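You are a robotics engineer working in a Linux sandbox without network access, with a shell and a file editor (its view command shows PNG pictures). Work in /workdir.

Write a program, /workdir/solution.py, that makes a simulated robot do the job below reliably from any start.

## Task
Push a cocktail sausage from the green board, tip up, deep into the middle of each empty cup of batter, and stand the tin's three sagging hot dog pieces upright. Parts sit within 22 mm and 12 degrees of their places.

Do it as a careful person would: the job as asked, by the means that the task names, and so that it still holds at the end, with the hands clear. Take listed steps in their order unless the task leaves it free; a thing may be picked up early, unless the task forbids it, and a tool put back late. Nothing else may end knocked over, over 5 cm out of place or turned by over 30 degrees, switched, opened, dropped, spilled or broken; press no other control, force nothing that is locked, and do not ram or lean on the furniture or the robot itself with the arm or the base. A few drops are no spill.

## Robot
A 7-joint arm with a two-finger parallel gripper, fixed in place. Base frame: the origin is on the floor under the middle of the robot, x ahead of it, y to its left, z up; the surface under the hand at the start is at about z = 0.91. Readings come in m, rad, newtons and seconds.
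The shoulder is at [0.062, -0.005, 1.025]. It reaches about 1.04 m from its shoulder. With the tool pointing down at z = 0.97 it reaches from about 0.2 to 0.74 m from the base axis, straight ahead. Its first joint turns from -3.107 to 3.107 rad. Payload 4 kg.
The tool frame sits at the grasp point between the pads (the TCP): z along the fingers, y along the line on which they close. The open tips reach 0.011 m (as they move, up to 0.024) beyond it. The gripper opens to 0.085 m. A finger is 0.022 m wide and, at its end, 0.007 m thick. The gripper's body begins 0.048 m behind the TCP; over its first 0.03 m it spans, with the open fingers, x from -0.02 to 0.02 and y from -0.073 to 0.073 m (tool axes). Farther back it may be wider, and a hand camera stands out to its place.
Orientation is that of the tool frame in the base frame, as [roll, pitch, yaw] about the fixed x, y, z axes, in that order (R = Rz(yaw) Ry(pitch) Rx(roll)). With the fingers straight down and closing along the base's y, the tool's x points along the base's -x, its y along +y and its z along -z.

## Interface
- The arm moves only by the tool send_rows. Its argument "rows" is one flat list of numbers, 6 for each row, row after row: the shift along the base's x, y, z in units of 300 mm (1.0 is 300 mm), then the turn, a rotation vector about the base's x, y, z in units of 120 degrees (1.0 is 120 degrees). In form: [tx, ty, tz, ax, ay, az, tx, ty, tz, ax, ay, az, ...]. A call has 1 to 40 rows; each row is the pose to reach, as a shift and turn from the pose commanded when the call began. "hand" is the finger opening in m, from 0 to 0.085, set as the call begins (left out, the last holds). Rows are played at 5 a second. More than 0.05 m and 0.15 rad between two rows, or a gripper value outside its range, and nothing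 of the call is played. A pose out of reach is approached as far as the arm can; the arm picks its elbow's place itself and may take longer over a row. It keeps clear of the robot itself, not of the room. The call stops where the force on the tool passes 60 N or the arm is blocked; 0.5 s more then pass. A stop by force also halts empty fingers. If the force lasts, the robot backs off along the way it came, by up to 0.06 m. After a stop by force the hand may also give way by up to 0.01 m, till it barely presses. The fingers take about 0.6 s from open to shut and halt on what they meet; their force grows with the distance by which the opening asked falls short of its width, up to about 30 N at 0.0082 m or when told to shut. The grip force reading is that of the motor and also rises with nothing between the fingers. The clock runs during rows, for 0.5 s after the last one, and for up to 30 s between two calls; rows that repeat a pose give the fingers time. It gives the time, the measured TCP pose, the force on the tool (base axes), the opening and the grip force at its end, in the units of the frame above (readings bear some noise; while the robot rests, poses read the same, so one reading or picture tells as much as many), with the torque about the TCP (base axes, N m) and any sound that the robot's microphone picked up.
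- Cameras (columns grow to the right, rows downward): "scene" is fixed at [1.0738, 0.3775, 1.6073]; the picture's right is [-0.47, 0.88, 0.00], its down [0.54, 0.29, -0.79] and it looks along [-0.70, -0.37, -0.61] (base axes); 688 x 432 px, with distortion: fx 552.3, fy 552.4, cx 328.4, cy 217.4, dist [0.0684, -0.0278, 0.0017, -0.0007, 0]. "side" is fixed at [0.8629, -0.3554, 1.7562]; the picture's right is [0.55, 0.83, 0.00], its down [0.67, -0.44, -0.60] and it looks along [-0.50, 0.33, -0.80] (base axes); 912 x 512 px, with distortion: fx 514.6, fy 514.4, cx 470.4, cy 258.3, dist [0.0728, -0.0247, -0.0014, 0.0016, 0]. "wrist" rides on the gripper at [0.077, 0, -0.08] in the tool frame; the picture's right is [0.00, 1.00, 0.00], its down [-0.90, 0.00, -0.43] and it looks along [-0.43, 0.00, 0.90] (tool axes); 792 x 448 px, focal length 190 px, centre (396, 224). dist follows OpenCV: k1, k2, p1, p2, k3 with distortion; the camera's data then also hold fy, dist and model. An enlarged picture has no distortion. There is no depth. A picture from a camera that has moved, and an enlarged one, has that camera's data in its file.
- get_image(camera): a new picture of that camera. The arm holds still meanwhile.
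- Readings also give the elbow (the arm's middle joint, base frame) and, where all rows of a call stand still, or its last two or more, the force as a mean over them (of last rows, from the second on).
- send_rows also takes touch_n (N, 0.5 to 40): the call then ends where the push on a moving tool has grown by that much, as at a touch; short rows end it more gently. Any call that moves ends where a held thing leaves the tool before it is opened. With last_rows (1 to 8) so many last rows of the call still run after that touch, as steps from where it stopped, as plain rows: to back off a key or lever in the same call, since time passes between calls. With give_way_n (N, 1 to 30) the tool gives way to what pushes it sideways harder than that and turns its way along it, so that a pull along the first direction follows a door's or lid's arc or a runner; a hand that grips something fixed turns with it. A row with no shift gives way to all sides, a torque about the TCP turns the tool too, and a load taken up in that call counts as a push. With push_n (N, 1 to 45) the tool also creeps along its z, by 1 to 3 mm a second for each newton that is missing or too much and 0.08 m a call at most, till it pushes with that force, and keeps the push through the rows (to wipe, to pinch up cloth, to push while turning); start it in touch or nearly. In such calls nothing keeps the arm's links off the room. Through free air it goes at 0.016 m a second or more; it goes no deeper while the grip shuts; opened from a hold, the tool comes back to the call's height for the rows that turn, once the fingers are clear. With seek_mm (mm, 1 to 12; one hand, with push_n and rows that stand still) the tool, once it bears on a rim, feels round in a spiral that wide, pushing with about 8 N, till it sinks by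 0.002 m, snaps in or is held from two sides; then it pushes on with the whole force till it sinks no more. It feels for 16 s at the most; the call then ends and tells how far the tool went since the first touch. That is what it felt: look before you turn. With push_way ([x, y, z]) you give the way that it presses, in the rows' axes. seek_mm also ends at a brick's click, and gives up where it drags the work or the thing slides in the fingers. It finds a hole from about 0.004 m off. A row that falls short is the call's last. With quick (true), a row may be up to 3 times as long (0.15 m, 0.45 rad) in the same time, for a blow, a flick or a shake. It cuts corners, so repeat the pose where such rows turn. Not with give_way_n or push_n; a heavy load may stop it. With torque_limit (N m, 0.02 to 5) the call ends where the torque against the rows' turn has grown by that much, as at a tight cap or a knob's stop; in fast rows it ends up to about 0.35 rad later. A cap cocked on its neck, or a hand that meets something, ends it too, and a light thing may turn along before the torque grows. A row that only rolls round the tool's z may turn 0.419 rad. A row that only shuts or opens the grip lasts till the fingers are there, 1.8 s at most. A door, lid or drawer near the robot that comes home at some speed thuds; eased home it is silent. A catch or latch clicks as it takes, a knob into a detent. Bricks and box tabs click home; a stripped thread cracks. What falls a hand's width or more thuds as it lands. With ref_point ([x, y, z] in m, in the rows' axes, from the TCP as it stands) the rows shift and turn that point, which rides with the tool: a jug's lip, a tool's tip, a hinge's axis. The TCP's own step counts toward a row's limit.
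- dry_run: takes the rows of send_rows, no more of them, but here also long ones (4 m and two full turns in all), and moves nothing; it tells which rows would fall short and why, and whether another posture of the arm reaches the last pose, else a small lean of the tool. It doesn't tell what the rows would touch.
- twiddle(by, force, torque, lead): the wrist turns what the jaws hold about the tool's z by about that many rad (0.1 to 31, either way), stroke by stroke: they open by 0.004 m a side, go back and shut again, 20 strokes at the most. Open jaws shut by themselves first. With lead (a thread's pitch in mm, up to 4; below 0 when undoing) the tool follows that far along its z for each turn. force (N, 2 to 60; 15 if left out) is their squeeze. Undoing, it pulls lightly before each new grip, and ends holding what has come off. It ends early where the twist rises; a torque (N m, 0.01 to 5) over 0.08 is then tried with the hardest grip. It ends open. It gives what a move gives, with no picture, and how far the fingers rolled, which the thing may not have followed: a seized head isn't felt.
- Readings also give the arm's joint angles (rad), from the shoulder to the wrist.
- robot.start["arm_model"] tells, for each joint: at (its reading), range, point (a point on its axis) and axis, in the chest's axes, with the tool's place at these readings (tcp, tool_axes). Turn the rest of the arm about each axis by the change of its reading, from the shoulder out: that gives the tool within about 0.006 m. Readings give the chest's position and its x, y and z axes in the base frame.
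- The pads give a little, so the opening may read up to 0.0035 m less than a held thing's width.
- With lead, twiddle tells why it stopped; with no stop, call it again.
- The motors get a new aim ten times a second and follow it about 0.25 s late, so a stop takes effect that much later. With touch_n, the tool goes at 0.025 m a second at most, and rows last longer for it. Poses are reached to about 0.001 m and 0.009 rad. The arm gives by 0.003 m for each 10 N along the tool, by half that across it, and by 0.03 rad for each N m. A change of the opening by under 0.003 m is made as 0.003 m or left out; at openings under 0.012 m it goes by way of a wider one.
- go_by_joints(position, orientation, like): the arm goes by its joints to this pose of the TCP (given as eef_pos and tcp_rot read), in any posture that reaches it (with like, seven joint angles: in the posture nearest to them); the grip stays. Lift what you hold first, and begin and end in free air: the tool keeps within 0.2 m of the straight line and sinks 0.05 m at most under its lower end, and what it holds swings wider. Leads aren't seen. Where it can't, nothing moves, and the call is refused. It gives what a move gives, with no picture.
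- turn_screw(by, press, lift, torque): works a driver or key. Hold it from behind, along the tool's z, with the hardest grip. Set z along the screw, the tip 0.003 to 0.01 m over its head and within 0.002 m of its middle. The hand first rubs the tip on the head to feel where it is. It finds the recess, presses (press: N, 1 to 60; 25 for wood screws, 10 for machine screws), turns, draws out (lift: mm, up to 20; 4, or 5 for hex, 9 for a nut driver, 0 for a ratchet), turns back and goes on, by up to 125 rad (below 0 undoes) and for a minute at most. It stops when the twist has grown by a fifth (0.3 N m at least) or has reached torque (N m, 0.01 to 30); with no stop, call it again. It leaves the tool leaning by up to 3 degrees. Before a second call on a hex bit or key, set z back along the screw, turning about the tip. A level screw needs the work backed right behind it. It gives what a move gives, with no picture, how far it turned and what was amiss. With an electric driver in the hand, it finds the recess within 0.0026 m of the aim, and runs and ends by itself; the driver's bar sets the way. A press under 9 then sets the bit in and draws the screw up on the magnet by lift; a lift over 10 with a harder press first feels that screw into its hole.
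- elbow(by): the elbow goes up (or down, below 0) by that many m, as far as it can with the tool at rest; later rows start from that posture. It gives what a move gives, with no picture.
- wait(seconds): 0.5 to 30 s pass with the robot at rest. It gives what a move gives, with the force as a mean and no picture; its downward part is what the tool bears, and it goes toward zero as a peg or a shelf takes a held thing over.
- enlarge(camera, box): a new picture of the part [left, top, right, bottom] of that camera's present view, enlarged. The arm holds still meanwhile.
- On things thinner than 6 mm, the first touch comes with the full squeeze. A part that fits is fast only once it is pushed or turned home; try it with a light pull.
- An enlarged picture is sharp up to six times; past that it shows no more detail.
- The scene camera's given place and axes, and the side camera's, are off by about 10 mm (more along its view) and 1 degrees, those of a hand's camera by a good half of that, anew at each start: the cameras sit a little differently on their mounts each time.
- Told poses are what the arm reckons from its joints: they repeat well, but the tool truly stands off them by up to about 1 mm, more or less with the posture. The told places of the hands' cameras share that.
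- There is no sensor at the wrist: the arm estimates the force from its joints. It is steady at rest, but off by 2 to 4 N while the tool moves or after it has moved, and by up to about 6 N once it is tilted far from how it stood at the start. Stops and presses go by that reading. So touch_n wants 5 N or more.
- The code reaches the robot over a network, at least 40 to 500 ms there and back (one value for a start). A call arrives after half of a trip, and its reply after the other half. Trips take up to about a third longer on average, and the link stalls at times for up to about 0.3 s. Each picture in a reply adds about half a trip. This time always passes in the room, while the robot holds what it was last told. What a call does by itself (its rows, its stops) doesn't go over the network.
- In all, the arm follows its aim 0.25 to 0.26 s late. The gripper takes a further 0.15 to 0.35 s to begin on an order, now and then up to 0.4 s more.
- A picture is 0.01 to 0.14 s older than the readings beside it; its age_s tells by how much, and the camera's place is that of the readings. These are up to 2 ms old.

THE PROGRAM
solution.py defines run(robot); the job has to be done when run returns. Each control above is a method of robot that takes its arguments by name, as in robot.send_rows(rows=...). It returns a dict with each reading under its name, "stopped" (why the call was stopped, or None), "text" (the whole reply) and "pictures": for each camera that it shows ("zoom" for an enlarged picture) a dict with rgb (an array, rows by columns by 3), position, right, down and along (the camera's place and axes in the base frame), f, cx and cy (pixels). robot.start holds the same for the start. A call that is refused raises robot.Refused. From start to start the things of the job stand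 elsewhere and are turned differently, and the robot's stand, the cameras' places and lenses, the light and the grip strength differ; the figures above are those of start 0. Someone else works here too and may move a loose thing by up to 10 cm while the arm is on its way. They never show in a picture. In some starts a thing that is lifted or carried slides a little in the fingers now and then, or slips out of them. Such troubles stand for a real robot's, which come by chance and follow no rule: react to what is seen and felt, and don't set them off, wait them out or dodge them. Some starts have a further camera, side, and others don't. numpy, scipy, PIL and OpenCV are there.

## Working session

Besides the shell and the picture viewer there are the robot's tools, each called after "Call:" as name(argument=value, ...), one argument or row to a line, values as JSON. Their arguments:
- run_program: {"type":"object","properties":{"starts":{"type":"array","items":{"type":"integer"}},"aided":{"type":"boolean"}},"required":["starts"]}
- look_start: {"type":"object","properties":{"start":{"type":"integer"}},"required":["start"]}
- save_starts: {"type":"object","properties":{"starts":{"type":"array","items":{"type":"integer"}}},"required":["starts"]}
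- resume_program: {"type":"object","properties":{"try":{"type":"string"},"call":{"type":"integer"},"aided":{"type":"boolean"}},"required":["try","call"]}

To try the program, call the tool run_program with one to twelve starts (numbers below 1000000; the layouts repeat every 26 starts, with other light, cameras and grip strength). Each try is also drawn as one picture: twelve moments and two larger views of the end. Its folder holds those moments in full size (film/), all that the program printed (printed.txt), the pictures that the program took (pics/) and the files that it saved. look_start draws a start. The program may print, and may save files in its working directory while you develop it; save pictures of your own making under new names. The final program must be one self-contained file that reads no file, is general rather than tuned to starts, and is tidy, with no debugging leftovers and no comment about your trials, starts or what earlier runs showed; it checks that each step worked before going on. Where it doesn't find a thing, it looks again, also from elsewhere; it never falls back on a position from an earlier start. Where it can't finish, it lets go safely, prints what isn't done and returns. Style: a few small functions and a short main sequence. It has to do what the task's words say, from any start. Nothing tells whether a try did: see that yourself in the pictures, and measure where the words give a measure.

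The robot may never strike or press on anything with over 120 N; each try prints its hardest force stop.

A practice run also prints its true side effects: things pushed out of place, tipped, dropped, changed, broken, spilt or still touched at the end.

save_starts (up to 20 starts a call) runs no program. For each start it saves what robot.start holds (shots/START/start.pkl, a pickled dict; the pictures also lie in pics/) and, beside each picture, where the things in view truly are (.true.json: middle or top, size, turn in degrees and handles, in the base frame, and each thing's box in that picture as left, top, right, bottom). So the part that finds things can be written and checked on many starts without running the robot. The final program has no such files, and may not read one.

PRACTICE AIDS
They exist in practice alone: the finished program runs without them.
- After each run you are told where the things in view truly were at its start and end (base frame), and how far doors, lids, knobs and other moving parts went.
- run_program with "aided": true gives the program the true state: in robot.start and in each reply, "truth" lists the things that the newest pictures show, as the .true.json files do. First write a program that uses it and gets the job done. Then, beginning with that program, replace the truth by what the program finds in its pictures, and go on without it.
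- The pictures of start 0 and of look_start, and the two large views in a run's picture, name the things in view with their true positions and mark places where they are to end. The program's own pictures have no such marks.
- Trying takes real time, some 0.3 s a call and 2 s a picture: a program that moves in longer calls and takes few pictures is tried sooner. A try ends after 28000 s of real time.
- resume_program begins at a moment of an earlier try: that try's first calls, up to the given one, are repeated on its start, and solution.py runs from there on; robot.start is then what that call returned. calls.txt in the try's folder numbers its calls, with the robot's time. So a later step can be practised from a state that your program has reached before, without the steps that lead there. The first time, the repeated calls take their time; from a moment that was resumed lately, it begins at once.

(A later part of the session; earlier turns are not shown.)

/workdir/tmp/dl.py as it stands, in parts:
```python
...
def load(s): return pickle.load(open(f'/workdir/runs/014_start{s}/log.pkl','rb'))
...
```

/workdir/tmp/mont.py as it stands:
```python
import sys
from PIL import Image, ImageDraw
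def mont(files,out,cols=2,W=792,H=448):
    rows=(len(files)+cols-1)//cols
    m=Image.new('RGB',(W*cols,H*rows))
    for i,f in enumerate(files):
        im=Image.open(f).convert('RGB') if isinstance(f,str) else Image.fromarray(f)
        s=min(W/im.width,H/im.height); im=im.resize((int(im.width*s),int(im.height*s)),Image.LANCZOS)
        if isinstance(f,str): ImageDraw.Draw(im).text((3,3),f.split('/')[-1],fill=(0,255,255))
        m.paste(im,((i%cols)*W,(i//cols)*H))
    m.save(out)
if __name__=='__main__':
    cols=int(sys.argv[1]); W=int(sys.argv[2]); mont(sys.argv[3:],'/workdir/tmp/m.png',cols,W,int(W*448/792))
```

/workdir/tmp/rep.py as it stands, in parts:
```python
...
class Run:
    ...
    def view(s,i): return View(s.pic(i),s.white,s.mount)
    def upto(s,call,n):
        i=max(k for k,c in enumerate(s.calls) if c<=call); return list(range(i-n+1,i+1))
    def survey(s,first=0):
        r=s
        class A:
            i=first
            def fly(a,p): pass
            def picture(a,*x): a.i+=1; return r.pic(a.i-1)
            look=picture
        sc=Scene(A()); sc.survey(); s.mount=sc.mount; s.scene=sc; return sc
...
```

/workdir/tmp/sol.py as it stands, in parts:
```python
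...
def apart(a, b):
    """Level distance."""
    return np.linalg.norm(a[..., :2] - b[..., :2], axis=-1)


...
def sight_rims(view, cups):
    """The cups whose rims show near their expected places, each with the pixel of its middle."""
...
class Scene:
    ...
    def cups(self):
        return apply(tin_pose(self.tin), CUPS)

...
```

Call:
run_program(
  starts=[16,36,37,39,48,49,43,45],
  aided=true,
)

```text
start 16: the program ran to its end; ended at 628 s after 311 calls; force stops 0; side effects: none; picture: runs/015_start16/film.png
truly, at the start (base frame, m): cocktail sausage middle [0.467, 0.013, 0.942], turned 22.0 degrees; cocktail sausage middle [0.486, -0.069, 0.933], turned -155.0 degrees; cocktail sausage middle [0.616, 0.238, 0.92], turned -47.0 degrees; cocktail sausage middle [0.502, 0.113, 0.942], turned -50.0 degrees; cocktail sausage middle [0.592, 0.149, 0.942], turned -62.0 degrees; cocktail sausage middle [0.546, 0.434, 0.933], turned -127.0 degrees; cocktail sausage middle [0.443, -0.041, 0.933], turned -57.0 degrees; cocktail sausage middle [0.741, 0.319, 0.933], turned 108.0 degrees; cocktail sausage middle [0.554, 0.128, 0.942], turned 156.0 degrees; hot dog piece middle [0.063, 0.383, 0.94], turned -107.0 degrees; hot dog piece middle [0.116, 0.437, 0.944], turned -173.0 degrees; hot dog piece middle [0.199, 0.373, 0.942], turned -141.0 degrees; hot dog piece middle [0.378, 0.173, 0.919], turned 61.0 degrees; hot dog piece middle [0.4, 0.183, 0.921], turned -119.0 degrees; hot dog piece middle [0.411, 0.191, 0.921], turned -119.0 degrees; hot dog piece middle [0.414, 0.204, 0.921], turned -118.0 degrees
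truly, at the end (base frame, m): cocktail sausage middle [0.494, 0.037, 0.942], turned -38.0 degrees; cocktail sausage middle [0.486, -0.069, 0.933], turned -155.0 degrees; cocktail sausage middle [0.616, 0.238, 0.92], turned -47.0 degrees; cocktail sausage middle [0.502, 0.113, 0.942], turned -50.0 degrees; cocktail sausage middle [0.544, 0.088, 0.942], turned 21.0 degrees; cocktail sausage middle [0.546, 0.434, 0.933], turned -127.0 degrees; cocktail sausage middle [0.443, -0.041, 0.933], turned -57.0 degrees; cocktail sausage middle [0.741, 0.319, 0.933], turned 108.0 degrees; cocktail sausage middle [0.554, 0.128, 0.942], turned 156.0 degrees; hot dog piece middle [0.063, 0.383, 0.94], turned -107.0 degrees; hot dog piece middle [0.116, 0.437, 0.944], turned -173.0 degrees; hot dog piece middle [0.199, 0.373, 0.942], turned -141.0 degrees; prep board middle [0.545, 0.086, 0.914], turned 45.0 degrees; fork middle [0.64, 0.039, 0.921], turned 53.0 degrees; hot dog piece middle [0.411, 0.191, 0.921], turned -119.0 degrees; hot dog piece middle [0.4, 0.183, 0.921], turned -119.0 degrees
2 was not seen with an upright sausage.
Not done: cup 3 was not seen with an upright sausage.
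Not done: cup 4 was not seen with an upright sausage.
Not done: cup 5 was not seen with an upright sausage.
Not done: cup 6 was not seen with an upright sausage.
Not done: cup 7 was not seen with an upright sausage.
Not done: cup 8 was not seen with its pieces stood upright.
Not done: cup 9 was not seen with its pieces stood upright.
Not done: cup 10 was not seen with an upright sausage.
Not done: cup 11 was not seen with an upright sausage.
Not done: cup 12 was not seen with its pieces stood upright.

start 36: the program ran to its end; ended at 1083 s after 550 calls; force stops 0; side effects: none; picture: runs/015_start36/film.png
truly, at the start (base frame, m): cocktail sausage middle [0.599, 0.008, 0.933], turned -105.0 degrees; cocktail sausage middle [0.236, -0.024, 0.933], turned 105.0 degrees; cocktail sausage middle [0.278, 0.041, 0.942], turned -42.0 degrees; cocktail sausage middle [0.533, 0.196, 0.933], turned 44.0 degrees; cocktail sausage middle [0.379, 0.026, 0.942], turned 156.0 degrees; cocktail sausage middle [0.603, 0.179, 0.933], turned -130.0 degrees; cocktail sausage middle [0.366, 0.123, 0.942], turned -167.0 degrees; cocktail sausage middle [0.509, 0.098, 0.92], turned -83.0 degrees; cocktail sausage middle [0.554, 0.271, 0.933], turned 56.0 degrees; hot dog piece middle [0.215, 0.626, 0.94], turned -152.0 degrees; hot dog piece middle [0.291, 0.627, 0.944], turned 142.0 degrees; hot dog piece middle [0.304, 0.523, 0.942], turned 174.0 degrees; prep board middle [0.346, 0.076, 0.914], turned 0.0 degrees; hot dog piece middle [0.326, 0.245, 0.921], turned -164.0 degrees; fork middle [0.38, -0.025, 0.921], turned 8.0 degrees; hot dog piece middle [0.337, 0.251, 0.921], turned -163.0 degrees
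truly, at the end (base frame, m): cocktail sausage middle [0.224, 0.463, 0.936], turned 1.0 degrees; cocktail sausage middle [0.224, 0.548, 0.936], turned 120.0 degrees; cocktail sausage middle [0.475, 0.634, 0.936], turned -146.0 degrees; cocktail sausage middle [0.391, 0.55, 0.936], turned 89.0 degrees; cocktail sausage middle [0.475, 0.55, 0.936], turned 126.0 degrees; cocktail sausage middle [0.392, 0.462, 0.936], turned -145.0 degrees; cocktail sausage middle [0.392, 0.636, 0.936], turned -29.0 degrees; cocktail sausage middle [0.307, 0.463, 0.936], turned 167.0 degrees; cocktail sausage middle [0.475, 0.463, 0.936], turned 116.0 degrees; hot dog piece middle [0.219, 0.625, 0.938], turned -150.0 degrees; hot dog piece middle [0.299, 0.628, 0.941], turned 147.0 degrees; hot dog piece middle [0.307, 0.534, 0.938], turned 176.0 degrees; hot dog piece middle [0.314, 0.559, 0.943], turned 8.0 degrees; muffin tin middle [0.35, 0.55, 0.925], turned 0.0 degrees; hot dog piece middle [0.317, 0.651, 0.945], turned -14.0 degrees; hot dog piece middle [0.233, 0.649, 0.941], turned 0.0 degrees
truly, parts that move: dial turns from 0 (shut) to 355 (open) degrees: 0 at the start, 0 to 0 on the way, 0 at the end

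start 37: the program ran to its end; ended at 911 s after 500 calls; force stops 0; side effects: none; picture: runs/015_start37/film.png
truly, at the start (base frame, m): cocktail sausage middle [0.68, 0.284, 0.933], turned 71.0 degrees; cocktail sausage middle [0.531, 0.23, 0.942], turned 89.0 degrees; cocktail sausage middle [0.348, 0.066, 0.933], turned 169.0 degrees; cocktail sausage middle [0.473, 0.408, 0.933], turned -64.0 degrees; cocktail sausage middle [0.456, -0.013, 0.933], turned 39.0 degrees; cocktail sausage middle [0.409, 0.02, 0.933], turned 175.0 degrees; cocktail sausage middle [0.537, 0.385, 0.933], turned 127.0 degrees; cocktail sausage middle [0.534, 0.329, 0.933], turned 60.0 degrees; cocktail sausage middle [0.656, 0.367, 0.933], turned 30.0 degrees; hot dog piece middle [-0.008, 0.453, 0.94], turned -107.0 degrees; hot dog piece middle [0.045, 0.507, 0.944], turned -173.0 degrees; hot dog piece middle [0.128, 0.443, 0.942], turned -141.0 degrees; hot dog piece middle [0.253, 0.273, 0.92], turned -119.0 degrees; hot dog piece middle [0.276, 0.283, 0.921], turned 61.0 degrees; hot dog piece middle [0.287, 0.291, 0.921], turned 62.0 degrees; hot dog piece middle [0.291, 0.303, 0.921], turned 62.0 degrees
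truly, at the end (base frame, m): cocktail sausage middle [0.233, 0.463, 0.936], turned 116.0 degrees; cocktail sausage middle [0.169, 0.645, 0.938], turned -106.0 degrees; cocktail sausage middle [0.11, 0.585, 0.936], turned 169.0 degrees; cocktail sausage middle [0.173, 0.404, 0.936], turned 41.0 degrees; cocktail sausage middle [0.053, 0.405, 0.936], turned 159.0 degrees; cocktail sausage middle [0.231, 0.583, 0.936], turned -50.0 degrees; cocktail sausage middle [0.292, 0.522, 0.936], turned -158.0 degrees; cocktail sausage middle [0.172, 0.525, 0.936], turned 45.0 degrees; cocktail sausage middle [0.114, 0.345, 0.936], turned 150.0 degrees; hot dog piece middle [-0.003, 0.456, 0.937], turned -104.0 degrees; hot dog piece middle [0.05, 0.514, 0.941], turned -168.0 degrees; hot dog piece middle [0.123, 0.453, 0.938], turned -138.0 degrees; hot dog piece middle [0.11, 0.476, 0.943], turned 53.0 degrees; hot dog piece middle [0.047, 0.543, 0.945], turned 31.0 degrees; muffin tin middle [0.141, 0.495, 0.925], turned 45.0 degrees; hot dog piece middle [-0.011, 0.483, 0.941], turned 45.0 degrees
truly, parts that move: dial turns from 0 (shut) to 355 (open) degrees: 0 at the start, 0 to 0 on the way, 0 at the end

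start 39: the program ran to its end; ended at 1052 s after 557 calls; force stops 0; side effects: none; picture: runs/015_start39/film.png
truly, at the start (base frame, m): cocktail sausage middle [0.392, 0.216, 0.942], turned -58.0 degrees; cocktail sausage middle [0.509, 0.567, 0.933], turned 113.0 degrees; cocktail sausage middle [0.393, 0.09, 0.933], turned -95.0 degrees; cocktail sausage middle [0.455, 0.439, 0.933], turned -3.0 degrees; cocktail sausage middle [0.545, 0.442, 0.933], turned -107.0 degrees; cocktail sausage middle [0.484, 0.315, 0.942], turned -13.0 degrees; cocktail sausage middle [0.567, 0.295, 0.942], turned -113.0 degrees; cocktail sausage middle [0.537, 0.224, 0.942], turned -148.0 degrees; cocktail sausage middle [0.399, 0.519, 0.933], turned 173.0 degrees; hot dog piece middle [-0.008, 0.524, 0.94], turned -107.0 degrees; hot dog piece middle [0.045, 0.578, 0.944], turned -173.0 degrees; hot dog piece middle [0.128, 0.514, 0.942], turned -141.0 degrees; hot dog piece middle [0.329, 0.324, 0.921], turned -119.0 degrees; hot dog piece middle [0.307, 0.315, 0.919], turned 61.0 degrees; hot dog piece middle [0.34, 0.333, 0.921], turned -119.0 degrees; prep board middle [0.474, 0.228, 0.914], turned 45.0 degrees
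truly, at the end (base frame, m): cocktail sausage middle [0.11, 0.656, 0.936], turned 32.0 degrees; cocktail sausage middle [0.114, 0.416, 0.937], turned -173.0 degrees; cocktail sausage middle [0.171, 0.595, 0.937], turned -95.0 degrees; cocktail sausage middle [0.173, 0.475, 0.937], turned 102.0 degrees; cocktail sausage middle [0.232, 0.534, 0.937], turned -77.0 degrees; cocktail sausage middle [0.053, 0.477, 0.936], turned 77.0 degrees; cocktail sausage middle [0.231, 0.653, 0.936], turned -24.0 degrees; cocktail sausage middle [0.17, 0.716, 0.936], turned 92.0 degrees; cocktail sausage middle [0.292, 0.593, 0.937], turned -68.0 degrees; hot dog piece middle [-0.004, 0.527, 0.939], turned -105.0 degrees; hot dog piece middle [0.052, 0.583, 0.941], turned -167.0 degrees; hot dog piece middle [0.122, 0.524, 0.938], turned -138.0 degrees; hot dog piece middle [0.11, 0.546, 0.943], turned 53.0 degrees; muffin tin middle [0.141, 0.566, 0.925], turned 45.0 degrees; hot dog piece middle [0.047, 0.614, 0.945], turned 31.0 degrees; hot dog piece middle [-0.011, 0.553, 0.941], turned 45.0 degrees
truly, parts that move: dial turns from 0 (shut) to 355 (open) degrees: 0 at the start, 0 to 0 on the way, 0 at the end
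Looking again: the tin has been moved

start 48: the program ran to its end; ended at 1240 s after 606 calls; force stops 0; side effects: none; picture: runs/015_start48/film.png
truly, at the start (base frame, m): cocktail sausage middle [0.424, 0.114, 0.942], turned 44.0 degrees; cocktail sausage middle [0.626, 0.291, 0.92], turned -45.0 degrees; cocktail sausage middle [0.522, -0.007, 0.933], turned 66.0 degrees; cocktail sausage middle [0.614, 0.516, 0.933], turned -25.0 degrees; cocktail sausage middle [0.518, 0.122, 0.942], turned -27.0 degrees; cocktail sausage middle [0.454, 0.086, 0.942], turned 8.0 degrees; cocktail sausage middle [0.479, 0.168, 0.942], turned 78.0 degrees; cocktail sausage middle [0.373, 0.101, 0.933], turned -155.0 degrees; cocktail sausage middle [0.581, 0.211, 0.942], turned 151.0 degrees; hot dog piece middle [0.063, 0.453, 0.94], turned -107.0 degrees; hot dog piece middle [0.116, 0.507, 0.944], turned -173.0 degrees; hot dog piece middle [0.199, 0.443, 0.942], turned -141.0 degrees; hot dog piece middle [0.357, 0.291, 0.921], turned 62.0 degrees; hot dog piece middle [0.361, 0.303, 0.921], turned 62.0 degrees; hot dog piece middle [0.347, 0.283, 0.921], turned 61.0 degrees; hot dog piece middle [0.368, 0.313, 0.921], turned 62.0 degrees
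truly, at the end (base frame, m): cocktail sausage middle [0.242, 0.524, 0.936], turned 74.0 degrees; cocktail sausage middle [0.244, 0.403, 0.936], turned 178.0 degrees; cocktail sausage middle [0.185, 0.344, 0.936], turned 126.0 degrees; cocktail sausage middle [0.303, 0.463, 0.936], turned 35.0 degrees; cocktail sausage middle [0.179, 0.585, 0.936], turned 2.0 degrees; cocktail sausage middle [0.3, 0.583, 0.936], turned 173.0 degrees; cocktail sausage middle [0.238, 0.643, 0.938], turned 107.0 degrees; cocktail sausage middle [0.361, 0.523, 0.936], turned -65.0 degrees; cocktail sausage middle [0.124, 0.405, 0.936], turned -179.0 degrees; hot dog piece middle [0.066, 0.455, 0.937], turned -104.0 degrees; hot dog piece middle [0.122, 0.512, 0.941], turned -166.0 degrees; hot dog piece middle [0.193, 0.453, 0.938], turned -139.0 degrees; hot dog piece middle [0.18, 0.476, 0.943], turned 53.0 degrees; hot dog piece middle [0.118, 0.543, 0.945], turned 31.0 degrees; muffin tin middle [0.212, 0.495, 0.925], turned 45.0 degrees; hot dog piece middle [0.06, 0.483, 0.941], turned 45.0 degrees
truly, parts that move: dial turns from 0 (shut) to 355 (open) degrees: 0 at the start, 0 to 0 on the way, 0 at the end
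Looking again: the tin has been moved

start 49: the program ran to its end; ended at 951 s after 530 calls; force stops 0; side effects: none; picture: runs/015_start49/film.png
truly, at the start (base frame, m): cocktail sausage middle [0.499, -0.022, 0.933], turned 0.0 degrees; cocktail sausage middle [0.557, 0.124, 0.942], turned 49.0 degrees; cocktail sausage middle [0.695, 0.388, 0.933], turned 128.0 degrees; cocktail sausage middle [0.455, 0.121, 0.942], turned -172.0 degrees; cocktail sausage middle [0.453, 0.045, 0.933], turned 42.0 degrees; cocktail sausage middle [0.622, 0.304, 0.92], turned 139.0 degrees; cocktail sausage middle [0.538, 0.002, 0.933], turned 36.0 degrees; cocktail sausage middle [0.517, 0.415, 0.933], turned 18.0 degrees; cocktail sausage middle [0.539, 0.184, 0.942], turned 79.0 degrees; hot dog piece middle [0.063, 0.453, 0.94], turned -107.0 degrees; hot dog piece middle [0.116, 0.507, 0.944], turned -173.0 degrees; hot dog piece middle [0.199, 0.443, 0.942], turned -141.0 degrees; prep board middle [0.545, 0.157, 0.914], turned 45.0 degrees; fork middle [0.64, 0.109, 0.921], turned 53.0 degrees; hot dog piece middle [0.378, 0.244, 0.919], turned 61.0 degrees; hot dog piece middle [0.4, 0.253, 0.921], turned -119.0 degrees
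truly, at the end (base frame, m): cocktail sausage middle [0.362, 0.522, 0.936], turned 105.0 degrees; cocktail sausage middle [0.18, 0.586, 0.937], turned 72.0 degrees; cocktail sausage middle [0.303, 0.464, 0.936], turned -157.0 degrees; cocktail sausage middle [0.302, 0.583, 0.936], turned -45.0 degrees; cocktail sausage middle [0.124, 0.405, 0.936], turned 162.0 degrees; cocktail sausage middle [0.244, 0.404, 0.937], turned -53.0 degrees; cocktail sausage middle [0.241, 0.524, 0.937], turned 66.0 degrees; cocktail sausage middle [0.185, 0.344, 0.936], turned 19.0 degrees; cocktail sausage middle [0.239, 0.645, 0.936], turned -25.0 degrees; hot dog piece middle [0.066, 0.455, 0.938], turned -105.0 degrees; hot dog piece middle [0.121, 0.512, 0.941], turned -167.0 degrees; hot dog piece middle [0.194, 0.453, 0.938], turned -138.0 degrees; hot dog piece middle [0.18, 0.476, 0.943], turned 53.0 degrees; hot dog piece middle [0.118, 0.543, 0.945], turned 31.0 degrees; muffin tin middle [0.212, 0.495, 0.925], turned 45.0 degrees; hot dog piece middle [0.06, 0.483, 0.941], turned 45.0 degrees
truly, parts that move: dial turns from 0 (shut) to 355 (open) degrees: 0 at the start, 0 to 0 on the way, 0 at the end

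start 43: the program ran to its end; ended at 860 s after 512 calls; force stops 0; side effects: none; picture: runs/015_start43/film.png
truly, at the start (base frame, m): cocktail sausage middle [0.507, 0.069, 0.933], turned 32.0 degrees; cocktail sausage middle [0.404, 0.151, 0.92], turned 130.0 degrees; cocktail sausage middle [0.531, 0.588, 0.933], turned 145.0 degrees; cocktail sausage middle [0.499, 0.54, 0.933], turned -78.0 degrees; cocktail sausage middle [0.542, 0.1, 0.933], turned -130.0 degrees; cocktail sausage middle [0.639, 0.434, 0.933], turned -129.0 degrees; cocktail sausage middle [0.465, 0.2, 0.942], turned -31.0 degrees; cocktail sausage middle [0.586, 0.351, 0.942], turned -85.0 degrees; cocktail sausage middle [0.613, 0.24, 0.942], turned 89.0 degrees; hot dog piece middle [0.063, 0.524, 0.94], turned -107.0 degrees; hot dog piece middle [0.116, 0.578, 0.944], turned -173.0 degrees; hot dog piece middle [0.199, 0.514, 0.942], turned -141.0 degrees; hot dog piece middle [0.4, 0.324, 0.921], turned -119.0 degrees; hot dog piece middle [0.378, 0.315, 0.919], turned 61.0 degrees; hot dog piece middle [0.411, 0.333, 0.921], turned -119.0 degrees; hot dog piece middle [0.414, 0.345, 0.921], turned -118.0 degrees
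truly, at the end (base frame, m): cocktail sausage middle [0.241, 0.595, 0.936], turned 62.0 degrees; cocktail sausage middle [0.243, 0.475, 0.936], turned 67.0 degrees; cocktail sausage middle [0.302, 0.535, 0.936], turned -154.0 degrees; cocktail sausage middle [0.185, 0.416, 0.936], turned -78.0 degrees; cocktail sausage middle [0.123, 0.477, 0.936], turned -115.0 degrees; cocktail sausage middle [0.361, 0.594, 0.936], turned -54.0 degrees; cocktail sausage middle [0.179, 0.656, 0.937], turned -16.0 degrees; cocktail sausage middle [0.299, 0.655, 0.936], turned 5.0 degrees; cocktail sausage middle [0.238, 0.717, 0.936], turned -91.0 degrees; hot dog piece middle [0.067, 0.527, 0.937], turned -106.0 degrees; hot dog piece middle [0.122, 0.584, 0.941], turned -166.0 degrees; hot dog piece middle [0.193, 0.524, 0.938], turned -139.0 degrees; hot dog piece middle [0.18, 0.546, 0.943], turned 53.0 degrees; hot dog piece middle [0.118, 0.614, 0.945], turned 31.0 degrees; hot dog piece middle [0.06, 0.553, 0.941], turned 45.0 degrees; muffin tin middle [0.212, 0.566, 0.925], turned 45.0 degrees
truly, parts that move: dial turns from 0 (shut) to 355 (open) degrees: 0 at the start, 0 to 0 on the way, 0 at the end

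start 45: the program ran to its end; ended at 1055 s after 506 calls; force stops 0; side effects: none; picture: runs/015_start45/film.png
truly, at the start (base frame, m): cocktail sausage middle [0.514, 0.155, 0.942], turned 80.0 degrees; cocktail sausage middle [0.54, 0.103, 0.942], turned 112.0 degrees; cocktail sausage middle [0.487, 0.112, 0.942], turned 174.0 degrees; cocktail sausage middle [0.541, 0.027, 0.92], turned -133.0 degrees; cocktail sausage middle [0.574, 0.544, 0.933], turned 55.0 degrees; cocktail sausage middle [0.647, 0.377, 0.933], turned 7.0 degrees; cocktail sausage middle [0.608, 0.242, 0.942], turned -14.0 degrees; cocktail sausage middle [0.432, 0.102, 0.942], turned -107.0 degrees; cocktail sausage middle [0.486, 0.0, 0.933], turned 97.0 degrees; hot dog piece middle [0.063, 0.453, 0.94], turned -107.0 degrees; hot dog piece middle [0.116, 0.507, 0.944], turned -173.0 degrees; hot dog piece middle [0.199, 0.443, 0.942], turned -141.0 degrees; hot dog piece middle [0.324, 0.273, 0.92], turned -119.0 degrees; hot dog piece middle [0.347, 0.283, 0.921], turned 61.0 degrees; hot dog piece middle [0.357, 0.291, 0.921], turned 62.0 degrees; hot dog piece middle [0.361, 0.303, 0.921], turned 62.0 degrees
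truly, at the end (base frame, m): cocktail sausage middle [0.239, 0.645, 0.937], turned -55.0 degrees; cocktail sausage middle [0.301, 0.583, 0.937], turned -128.0 degrees; cocktail sausage middle [0.18, 0.586, 0.936], turned -156.0 degrees; cocktail sausage middle [0.244, 0.404, 0.937], turned 175.0 degrees; cocktail sausage middle [0.185, 0.344, 0.936], turned 160.0 degrees; cocktail sausage middle [0.303, 0.463, 0.936], turned 51.0 degrees; cocktail sausage middle [0.241, 0.524, 0.936], turned 1.0 degrees; cocktail sausage middle [0.124, 0.405, 0.936], turned -77.0 degrees; cocktail sausage middle [0.362, 0.523, 0.936], turned -173.0 degrees; hot dog piece middle [0.066, 0.456, 0.938], turned -106.0 degrees; hot dog piece middle [0.12, 0.512, 0.941], turned -167.0 degrees; hot dog piece middle [0.193, 0.453, 0.938], turned -138.0 degrees; hot dog piece middle [0.18, 0.476, 0.943], turned 53.0 degrees; hot dog piece middle [0.118, 0.543, 0.945], turned 31.0 degrees; muffin tin middle [0.212, 0.495, 0.925], turned 45.0 degrees; hot dog piece middle [0.06, 0.483, 0.941], turned 45.0 degrees
truly, parts that move: dial turns from 0 (shut) to 355 (open) degrees: 0 at the start, 0 to 0 on the way, 0 at the end
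```

```bash
cd /workdir; cut -c1-260 runs/015_start16/trace.txt | grep -v truth | head -70; for s in 39 48; do echo == $s; grep -B3 -A4 "tin has been" runs/015_start$s/trace.txt | cut -c1-260; done
```

```text
   [0] holds False 0.0853 0.1
66 [36] survey tin [211.1 423.2] 45.2 mount [ 0.4  0.1 -0. ] [ 2.9 -6.9  4.1] board [542.8  86.3 919. ] 1995 open [2, 5, 1, 10, 4, 0, 9, 3, 6] finished [] cpu 2
    clumps [(80, 113, 433, 952), (25, 201, 366, 949), (155, 57, 410, 951), (109, 179, 402, 951), (121, 465, 12, 945), (120, 591, 150, 944), (115, 500, 114, 944), (126, 552, 129, 944), (163, 55, 378, 945), (317, 112, 471, 950), (161, 485, -69, 935), (141, 739, 
87 [45] examine [465.5  12.3 944.6] cpu 0.3 errs [0.34, 0.35, 0.37, 0.37, 0.43, 0.48, 0.63, 0.67]
      tip [466.2  11.6 964.6] mid [466.2  11.6 941.6] tilt 0.0 dir 0 xyaw 0
      tip [442.7 -42.4 956.6] mid [442.7 -42.4 933.6] tilt 0.0 dir 0 xyaw 0
   plan cost 1.00 w 20 gcost 0.00 pitch 0 tip in tool [ 0.  -0.   3.5] q [ 1.7 -0.   1.1  0.5] [ 1.  -0.   1.4 -1.5] to tip [238.1 573.5 959. ] mid [238.1 573.5 936. ] tilt 0.0 dir 0 xyaw -15 cpu 0.2
   [48] shows True [-1.7  0.4  0.8]
   [49] feel 0.0 err [ 0.2  0.1 -0.2] F [-0.1, -0.7, 0.5] w 0.0364 0.2 dq [-0.2  0.  -0.3 -0.   0.1  0.  -0.1]
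   [50] holds True 0.019 10.2
   [53] holds True 0.019 10.3
   [54] tin_in_place False [2.6 2.6 6.7 2.9 6.9 2.6 6.3 4.7]
Looking again: the tin has been moved
   [54] holds True 0.019 10.3
   [59] STOP stopped in row 13: the force on the tool changed by as much as was asked; the commanded pose now lies on the r [0.4, -0.4, 0.8] 0.019 [0.4932, 0.0368, 0.9686]
   [59] feel 49.6 err [-0.  -0.  49.6] F [0.4, -0.4, 0.8] w 0.019 10.2 dq [-0.  0. -0. -0.  0. -0.  0.]
189 [98] survey tin [211.  423.1] 45.8 mount [ 0.3  0.2 -0.6] [ 3.2 -7.1  3.9] board [544.1  88.3 919. ] 2010 open [2, 5, 1, 10, 4, 0, 9, 3, 6] finished [] cpu 2
    clumps [(99, 56, 375, 949), (60, 109, 431, 951), (70, 176, 401, 951), (112, 52, 409, 948), (64, 591, 153, 945), (84, 500, 117, 943), (86, 493, 40, 942), (132, 553, 132, 943), (257, 109, 471, 948), (71, 739, 325, 931), (122, 486, -67, 936), (140, 442, -41, 
210 [107] examine [590.5 153.2 944.6] cpu 0.3 errs [0.19, 0.2, 0.3, 0.3, 0.31, 0.32, 0.47, 0.48]
      tip [591.6 148.4 964.4] mid [591.6 148.4 941.4] tilt 0.0 dir 0 xyaw 0
      tip [553.6 126.7 965.1] mid [553.6 126.7 942.1] tilt 0.0 dir 0 xyaw 0
   plan cost 1.01 w 20 gcost 0.00 pitch 0 tip in tool [ 0.  -0.   3.5] q [ 1.2 -0.   1.3 -0. ] [ 1.  -0.   1.4 -1.5] to tip [236.6 573.6 959. ] mid [236.6 573.6 936. ] tilt 0.0 dir 0 xyaw -15 cpu 0.2
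   [110] shows True [-2.   0.1  0.9]
   [111] feel 0.0 err [ 0.1 -0.1 -0.1] F [0.5, 0.2, 0.7] w 0.036 0.0 dq [-0.   0.  -0.1 -0.   0.   0.  -0. ]
   [112] holds True 0.0187 10.7
   [115] holds True 0.0187 11.1
   [116] tin_in_place False [ 4.6  3.8 10.   4.6 10.9  5.2 10.4  7. ]
Looking again: the tin has been moved
   [116] holds True 0.0187 11.1
   [121] STOP stopped in row 13: the force on the tool changed by as much as was asked; the commanded pose now lies on the r [0.1, -0.8, 1.8] 0.0187 [0.5445, 0.0881, 0.9707]
   [121] feel 51.7 err [ 0.4 -0.2 51.7] F [0.1, -0.8, 1.8] w 0.0187 10.2 dq [-0. -0.  0.  0.  0. -0.  0.]
312 [160] survey tin [211.2 423.3] 45.4 mount [ 0.4  0.2 -0.2] [ 2.6 -6.5  4.3] board [544.   86.5 919. ] 1978 open [2, 5, 1, 10, 4, 0, 9, 3, 6] finished [] cpu 3
    clumps [(107, 111, 432, 951), (26, 200, 366, 949), (143, 178, 402, 951), (99, 492, 37, 945), (107, 542, 91, 945), (121, 500, 114, 943), (320, 111, 471, 951), (151, 551, 129, 943), (258, 56, 378, 946), (277, 52, 411, 946), (160, 485, -68, 935), (157, 441, -
333 [169] examine [492.3  37.3 944.8] cpu 0.4 errs [0.44, 0.48, 0.55, 0.56, 0.58, 0.58, 0.69, 0.7]
      tip [493.2  35.5 964.5] mid [493.2  35.5 941.5] tilt 0.0 dir 0 xyaw 0
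      tip [542.8  89.9 966. ] mid [542.8  89.9 943. ] tilt 0.0 dir 0 xyaw 0
   plan cost 0.99 w 20 gcost 0.00 pitch 0 tip in tool [ 0.  -0.   3.5] q [ 1.7 -0.   1.1 -0.1] [ 1.  -0.   1.4 -1.5] to tip [237.8 573.7 959. ] mid [237.8 573.7 936. ] tilt 0.0 dir 0 xyaw -15 cpu 0.2
   [172] shows True [-1.9  0.1  0.5]
   [173] feel 0.0 err [ 0.1 -0.2 -0.1] F [0.4, -0.1, 0.2] w 0.036 0.0 dq [-0.1  0.  -0.2 -0.   0.1  0.  -0.1]
   [174] holds True 0.0187 8.8
   [177] holds True 0.0187 9.0
   [178] tin_in_place False [2.5 2.3 6.  2.8 6.9 2.5 7.1 5. ]
Looking again: the tin has been moved
   [178] holds True 0.0187 9.0
   [183] STOP stopped in row 13: the force on the tool changed by as much as was asked; the commanded pose now lies on the r [0.7, -0.3, 2.2] 0.0187 [0.494, 0.0373, 0.9676]
   [183] feel 48.6 err [ 0.  -0.2 48.6] F [0.7, -0.3, 2.2] w 0.0187 8.9 dq [-0.  0. -0. -0.  0.  0. -0.]
436 [222] survey tin [211.1 423.1] 45.4 mount [ 0.4  0.2 -0.2] [ 2.6 -6.8  4. ] board [543.1  87.8 919. ] 2033 open [2, 5, 1, 10, 4, 0, 9, 3, 6] finished [] cpu 3
    clumps [(81, 112, 432, 952), (24, 200, 365, 950), (103, 179, 402, 952), (147, 55, 409, 951), (103, 542, 91, 946), (109, 500, 115, 944), (101, 493, 39, 944), (167, 53, 377, 944), (131, 552, 131, 943), (315, 111, 471, 950), (153, 485, -68, 936), (121, 739, 3
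457 [231] examine [542.   90.8 945.7] cpu 0.5 errs [0.32, 0.33, 0.4, 0.41, 0.44, 0.44, 0.46, 0.49]
      tip [543.4  88.3 964.9] mid [543.4  88.3 941.9] tilt 0.0 dir 0 xyaw 0
      tip [552.7 127.2 964. ] mid [552.7 127.2 941. ] tilt 0.0 dir 0 xyaw 0
      tip [501.  111.9 964.9] mid [501.  111.9 941.9] tilt 0.0 dir 0 xyaw 0
   plan cost 1.18 w 20 gcost 0.00 pitch 0 tip in tool [ 0.  -0.   3.5] q [ 1.5 -0.   1.2 -1.5] [ 1.  -0.   1.4 -1.5] to tip [237.6 573.4 959. ] mid [237.6 573.4 936. ] tilt 0.0 dir 0 xyaw -15 cpu 0.2
   [234] shows True [-2.   0.1  0.5]
   [235] feel 0.0 err [0.3 0.2 0.3] F [-0.3, -0.6, 0.9] w 0.0364 0.1 dq [ 0.  -0.   0.1  0.  -0.  -0.   0. ]
   [236] holds True 0.019 10.9
   [239] holds True 0.0187 9.4
   [240] tin_in_place False [2.7 2.6 6.5 3.  6.9 2.6 7.2 4.4]
Looking again: the tin has been moved
   [240] holds True 0.0187 9.4
   [245] STOP stopped in row 13: the force on the tool changed by as much as was asked; the commanded pose now lies on the r [-0.7, -0.3, 2.1] 0.0187 [0.5437, 0.0875, 0.9701]
   [245] feel 51.1 err [ 0.6 -0.3 51.1] F [-0.7, -0.3, 2.1] w 0.0187 10.1 dq [-0. -0. -0.  0.  0.  0. -0.]
561 [284] survey tin [211.  423.2] 45.7 mount [ 0.3  0.3 -0.5] [ 2.4 -7.1  4.1] board [543.9  88.3 919. ] 2006 open [2, 5, 1, 10, 4, 0, 9, 3, 6] finished [] cpu 3
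    clumps [(67, 110, 432, 951), (71, 177, 401, 951), (99, 56, 375, 948), (115, 53, 409, 948), (101, 499, 116, 944), (103, 541, 91, 945), (90, 493, 40, 943), (135, 553, 131, 942), (262, 109, 471, 948), (81, 739, 324, 931), (132, 486, -67, 936), (154, 442, -42,
582 [293] examine [540.6  91.  945.5] cpu 0.5 errs [0.43, 0.44, 0.44, 0.46, 0.46, 0.48, 0.58, 0.61]
      tip [542.2  87.8 965.9] mid [542.2  87.8 942.9] tilt 0.0 dir 0 xyaw 0
      tip [552.2 127.3 963.7] mid [552.2 127.3 940.7] tilt 0.0 dir 0 xyaw 0
      tip [500.6 111.7 964.7] mid [500.6 111.7 941.7] tilt 0.0 dir 0 xyaw 0
   plan cost 1.18 w 20 gcost 0.00 pitch 0 tip in tool [ 0.  -0.   3.5] q [ 1.5 -0.   1.2 -1.5] [ 1.  -0.   1.4 -1.5] to tip [236.8 573.6 959. ] mid [236.8 573.6 936. ] tilt 0.0 dir 0 xyaw -15 cpu 0.2
   [296] shows True [-1.2  1.3  2.2]
== 39
   [211] holds True 0.0189 17.1
   [212] tin_in_place False [2.  3.2 3.4 4.6 3.9 5.1 5.3 5.6]
      truth cocktai [0.292, 0.592, 1.008] tilt 0 yaw -142.0 [0.985, 1.031]
Looking again: the tin has been moved
   [212] holds True 0.0189 17.1
   [217] STOP stopped in row 13: the force on the tool changed by as much as was asked; the commanded pose now lies on the r [0.1, -1.4, 0.6] 0.0189 [0.4235, 0.1747, 0.9688]
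   [217] feel 49.8 err [ 0.3 -0.1 49.8] F [0.1, -1.4, 0.6] w 0.0189 17.0 dq [-0.  0. -0.  0.  0. -0. -0.]
   [251] refused go_by_joints it found no way there; nothing moved [0.1 0.5 1.2] [ 1.4  0.1  0.   1.2  0.   1.5 -0. ] [1.468, 0.482, 0.03, 0.661, -0.012, 1.899, -0.023]
== 48
   [54] holds True 0.0187 16.4
   [55] tin_in_place False [6.3 1.8 1.6 1.1 4.5 4.7]
      truth cocktai [0.239, 0.644, 1.008] tilt 1 yaw -57.0 [0.985, 1.031]
Looking again: the tin has been moved
   [55] holds True 0.0187 16.4
   [60] STOP stopped in row 13: the force on the tool changed by as much as was asked; the commanded pose now lies on the r [-1.5, -0.1, 2.3] 0.0187 [0.5446, 0.1562, 0.969]
   [60] feel 50.0 err [ 0.4 -0.1 50. ] F [-1.5, -0.1, 2.3] w 0.0187 15.5 dq [-0.2  0.  -0.2 -0.   0.1  0.  -0.1]
   [94] refused go_by_joints it found no way there; nothing moved [0.2 0.4 1.2] [ 1.3  0.1  0.   1.2  0.   1.6 -0. ] [1.241, 0.321, 0.059, 0.911, -0.028, 1.808, 0.08]
```

```bash
cd /workdir; cat tmp/rep.py; ls runs/015_start16/pics | head -30; head -12 runs/015_start16/calls.txt | cut -c1-150; grep -h "tin_in_place" runs/015_*/trace.txt | wc -l; grep -h "survey" runs/015_*/trace.txt | cut -c1-100
```

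```text
"""Replay helpers: pictures of a run by call number."""
import sys,json,glob,re; sys.path.insert(0,'/workdir/tmp')
import numpy as np
from PIL import Image
from sol import *
import sol
from mont import mont
np.set_printoptions(precision=2,suppress=True,linewidth=190)
class Run:
    def __init__(s,d):
        s.d=d if '/' in d else glob.glob(f'/workdir/runs/{d}*')[0]
        calls=[l.split() for l in open(s.d+'/calls.txt')]
        s.files=[f for f in sorted(glob.glob(s.d+'/pics/*.png'),key=lambda f:int(f.split('/')[-1].split('_')[0])) if not f.split('/')[-1].startswith('000')]
        s.calls=[int(c[0]) for c in calls if c[3] in('enlarge','get_image')]
        s.kind=[c[3] for c in calls if c[3] in('enlarge','get_image')]
        assert len(s.calls)==len(s.files),(len(s.calls),len(s.files))
        s.white=counter_colour([View(s.pic(i),0,np.zeros(6)) for i in range(8)]); s.mount=np.zeros(6)
    def pic(s,i):
        f=s.files[i]; c=json.load(open(f[:-4]+'.json')); c={k:(np.array(v) if isinstance(v,list) else v) for k,v in c.items()}
        c['rgb']=np.array(Image.open(f).convert('RGB')); return c
    def view(s,i): return View(s.pic(i),s.white,s.mount)
    def upto(s,call,n):
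        i=max(k for k,c in enumerate(s.calls) if c<=call); return list(range(i-n+1,i+1))
    def survey(s,first=0):
        r=s
        class A:
            i=first
            def fly(a,p): pass
            def picture(a,*x): a.i+=1; return r.pic(a.i-1)
            look=picture
        sc=Scene(A()); sc.survey(); s.mount=sc.mount; s.scene=sc; return sc
def draw(v,bodies,floor=0):
    im=v.picture['rgb'].copy()
    for b in bodies:
        for p in v.project(apply(b.pose,v.outline(b,floor))): cv2.circle(im,(int(p[0]*16),int(p[1]*16)),18,(0,255,255),-1,cv2.LINE_AA,4)
    return im
def heat(x,lo=-0.6,hi=0.8): return cv2.applyColorMap((np.clip((x-lo)/(hi-lo),0,1)*255).astype(np.uint8),cv2.COLORMAP_TURBO)[...,::-1].copy()
000_scene.json
000_scene.png
000_side.json
000_side.png
000_wrist.json
000_wrist.png
004_wrist.json
004_wrist.png
008_wrist.json
008_wrist.png
011_wrist.json
011_wrist.png
015_wrist.json
015_wrist.png
019_wrist.json
019_wrist.png
022_wrist.json
022_wrist.png
026_wrist.json
026_wrist.png
030_wrist.json
030_wrist.png
034_zoom.json
034_zoom.png
038_zoom.json
038_zoom.png
042_zoom.json
042_zoom.png
046_zoom.json
046_zoom.png
1 7.9 s go_by_joints
2 9.3 s send_rows
3 9.7 s get_image
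4 12.2 s go_by_joints
5 13.6 s send_rows
6 13.9 s get_image
7 16.4 s go_by_joints
8 17.8 s send_rows
9 18.2 s get_image
10 20.6 s go_by_joints
11 22.1 s send_rows
12 22.4 s get_image
70
66 [36] survey tin [211.1 423.2] 45.2 mount [ 0.4  0.1 -0. ] [ 2.9 -6.9  4.1] board [542.8  86.3 919
189 [98] survey tin [211.  423.1] 45.8 mount [ 0.3  0.2 -0.6] [ 3.2 -7.1  3.9] board [544.1  88.3 91
312 [160] survey tin [211.2 423.3] 45.4 mount [ 0.4  0.2 -0.2] [ 2.6 -6.5  4.3] board [544.   86.5 9
436 [222] survey tin [211.1 423.1] 45.4 mount [ 0.4  0.2 -0.2] [ 2.6 -6.8  4. ] board [543.1  87.8 9
561 [284] survey tin [211.  423.2] 45.7 mount [ 0.3  0.3 -0.5] [ 2.4 -7.1  4.1] board [543.9  88.3 9
64 [36] survey tin [349.8 548.7] -0.0 mount [-0.2  0.4 -0.1] [-0.3  1.7  8. ] board [345.5  76.1 919
1080 [539] survey tin [349.9 548.7] 0.1 mount [-0.2  0.4 -0.2] [0.3 1.7 8.4] board [346.1  76.  919.
63 [36] survey tin [141.6 494.3] 44.9 mount [ 0.2  0.3 -0.4] [-1.7 -8.6  8.2] board [473.8 155.8 919
907 [482] survey tin [141.6 494.4] 44.7 mount [ 0.1  0.3 -0.3] [-2.  -9.7  8.3] board [473.9 156.1 9
69 [36] survey tin [141.5 565.2] 44.7 mount [-0.4 -0.7  0.7] [-4.3 -2.3  3.8] board [472.6 224.3 919
500 [256] survey tin [141.5 565.5] 45.0 mount [-0.3 -1.   0.3] [-1.7 -1.3  4.6] board [472.9 227.  9
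1049 [540] survey tin [141.5 565.4] 44.9 mount [-0.2 -1.   0.3] [-1.5 -0.9  4.6] board [473. 227. 91
58 [36] survey tin [211.1 566. ] 45.4 mount [-0.2  0.8 -1. ] [ 0.4 -0.1 -1.2] board [540.8 226.  919
858 [504] survey tin [211.2 565.9] 44.8 mount [-0.1  0.5 -0.5] [ 1.5  0.3 -1.1] board [542.6 226.3 9
70 [36] survey tin [212.4 494.8] 45.2 mount [-0.6 -0.3 -0.3] [-1.1  1.  -2.3] board [544.6 158.6 919
1051 [500] survey tin [212.4 494.9] 45.2 mount [-0.8 -0.2 -0.3] [-1.7 -0.3 -2.8] board [542.9 156.8 
68 [36] survey tin [212.2 492.9] 45.1 mount [-0.1 -0.3 -0.5] [ 2.7 -1.6 -4.5] board [544.2 156.3 919
209 [99] survey tin [212.3 492.8] 45.3 mount [-0.  -0.5 -0.6] [ 3.9 -1.2 -4.5] board [544.5 157.6 91
1236 [588] survey tin [212.2 493.1] 45.1 mount [-0.1 -0.5 -0.5] [ 3.7 -1.4 -4.9] board [541.1 155.1 
60 [36] survey tin [212.2 494.7] 45.1 mount [-0.1 -0.1  0.1] [ 1.5 -1.6  1.9] board [543.1 157.  919
948 [526] survey tin [212.3 494.8] 45.0 mount [-0.1  0.   0.2] [ 1.  -1.2  2.2] board [543.1 156.9 9
```

```bash
cd /workdir; python3 - <<'E'
import json,glob,collections
c=collections.Counter()
for f in glob.glob('shots/*/pics/*wrist.json')+glob.glob('runs/*/pics/000_wrist.json'):
    d=json.load(open(f)); c[(tuple(sorted(d)),round(d['f'],1),d['cx'],d['cy'])]+=1
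for k,v in c.items(): print(k,v)
E
cat > tmp/t21.py <<'E'
from rep import *
for name in sys.argv[1:]:
    r=Run(name); sc=r.survey(); print(name,sc.tin*[1000,1000,57.3],np.degrees(sc.mount[:3]),sc.mount[3:]*1000)
    calls=[int(m) for m in re.findall(r'\[(\d+)\] tin_in_place',open(r.d+'/trace.txt').read())]
    for c in calls[:4]:
        v=r.view(r.upto(c,1)[0]); o=[]
        for i,px in sight_rims(v,sc.cups):
            ray=v.axes@np.r_[(px-v.centre)/v.focal,1]; p=v.eye+ray*(sc.cups[i][2]-v.eye[2])/ray[2]
            o.append('%.0f:(%.1f,%.1f)'%(1000*apart(v.eye,sc.cups[i]),*(1000*(p-sc.cups[i])[:2])))
        print('  ',c,*o)
E
cd tmp; python3 t21.py 015_start16 015_start39 015_start48 015_start45
```

```text
(('age_s', 'along', 'cx', 'cy', 'down', 'f', 'position', 'right'), 190.0, 396.0, 224.0) 81
015_start16 [211.07 423.23  45.22] [ 0.37  0.08 -0.04] [ 2.86 -6.88  4.1 ]
   54 40:(2.2,0.0) 81:(2.7,0.5) 158:(3.6,0.3) 122:(2.7,0.4) 228:(3.1,-0.7) 205:(1.4,-0.9) 306:(2.1,-1.2) 289:(-0.5,-2.8)
   116 39:(2.2,0.0) 79:(2.7,0.6) 157:(3.8,0.5) 121:(2.5,0.4) 228:(3.3,-0.8) 204:(1.7,-0.9) 305:(2.2,-1.0) 288:(-0.1,-2.7)
   178 40:(2.0,0.1) 81:(2.4,0.5) 158:(3.2,0.5) 122:(2.5,0.5) 229:(2.9,-0.7) 205:(1.2,-0.7) 306:(2.0,-1.4) 289:(-0.7,-2.9)
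   240 39:(1.9,0.2) 80:(2.4,0.4) 157:(3.2,0.4) 121:(2.5,0.2) 228:(2.9,-0.5) 204:(1.1,-0.9) 305:(1.8,-1.5) 288:(-0.7,-2.5)
015_start39 [141.55 565.22  44.74] [-0.44 -0.73  0.73] [-4.29 -2.35  3.8 ]
   54 28:(0.9,1.7) 106:(0.4,0.2) 121:(0.5,0.4) 178:(-0.6,-0.6)
   86 94:(-1.8,1.3) 59:(-2.4,0.6) 187:(-2.1,-0.1)
   118 59:(-1.5,0.2) 30:(-1.7,2.0) 99:(-2.0,1.5) 188:(-1.6,0.5) 181:(-2.6,1.6) 268:(-3.1,-0.1) 264:(-2.2,1.7)
   149 287:(8.0,3.2) 248:(-1.4,1.0) 223:(2.3,0.2) 170:(-1.3,0.1) 153:(-2.1,1.7) 103:(-1.1,-0.5) 69:(-1.5,1.3) 78:(-1.2,0.7) 18:(-1.6,-0.2)
015_start48 [212.18 492.89  45.14] [-0.09 -0.33 -0.47] [ 2.74 -1.58 -4.54]
   55 98:(-3.1,5.5) 224:(1.1,0.4) 138:(0.8,0.8) 51:(0.4,0.7) 239:(2.8,-1.6) 161:(1.1,1.3)
   117 98:(-2.0,3.5) 224:(1.2,0.3) 138:(0.6,0.7) 51:(0.3,0.7) 240:(3.1,-1.7) 161:(0.8,1.1)
   150 170:(2.2,1.1) 83:(1.6,1.1) 5:(1.5,2.1) 188:(1.5,1.5) 115:(2.1,1.7) 80:(0.0,0.9)
   182 80:(0.5,0.9) 7:(0.5,0.9) 118:(1.0,1.5) 87:(0.2,0.5) 188:(0.9,0.6) 170:(-0.1,0.0) 304:(0.1,-0.5) 266:(-0.7,-0.7) 254:(-0.7,-0.3)
015_start45 [212.44 494.83  45.18] [-0.58 -0.32 -0.26] [-1.06  1.05 -2.32]
   54 23:(0.8,0.3) 94:(1.7,-1.3) 61:(0.6,0.4) 110:(0.9,-0.0) 171:(0.1,-0.2) 246:(-0.7,-1.1)
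   86 174:(1.9,0.9) 87:(1.1,1.0) 7:(1.3,1.8) 190:(1.1,1.3) 116:(1.5,1.2) 77:(-0.1,0.2)
   118 77:(0.5,0.6) 9:(0.0,1.0) 114:(0.7,1.8) 84:(0.0,0.6) 184:(0.2,0.5) 167:(-0.3,0.5) 300:(-0.7,0.2) 263:(-0.3,-1.2) 251:(-1.2,0.3)
   149 88:(0.0,1.0) 7:(0.0,0.8) 85:(-0.5,0.9) 117:(0.5,1.6) 77:(-0.4,0.1) 115:(-0.0,0.7)
```

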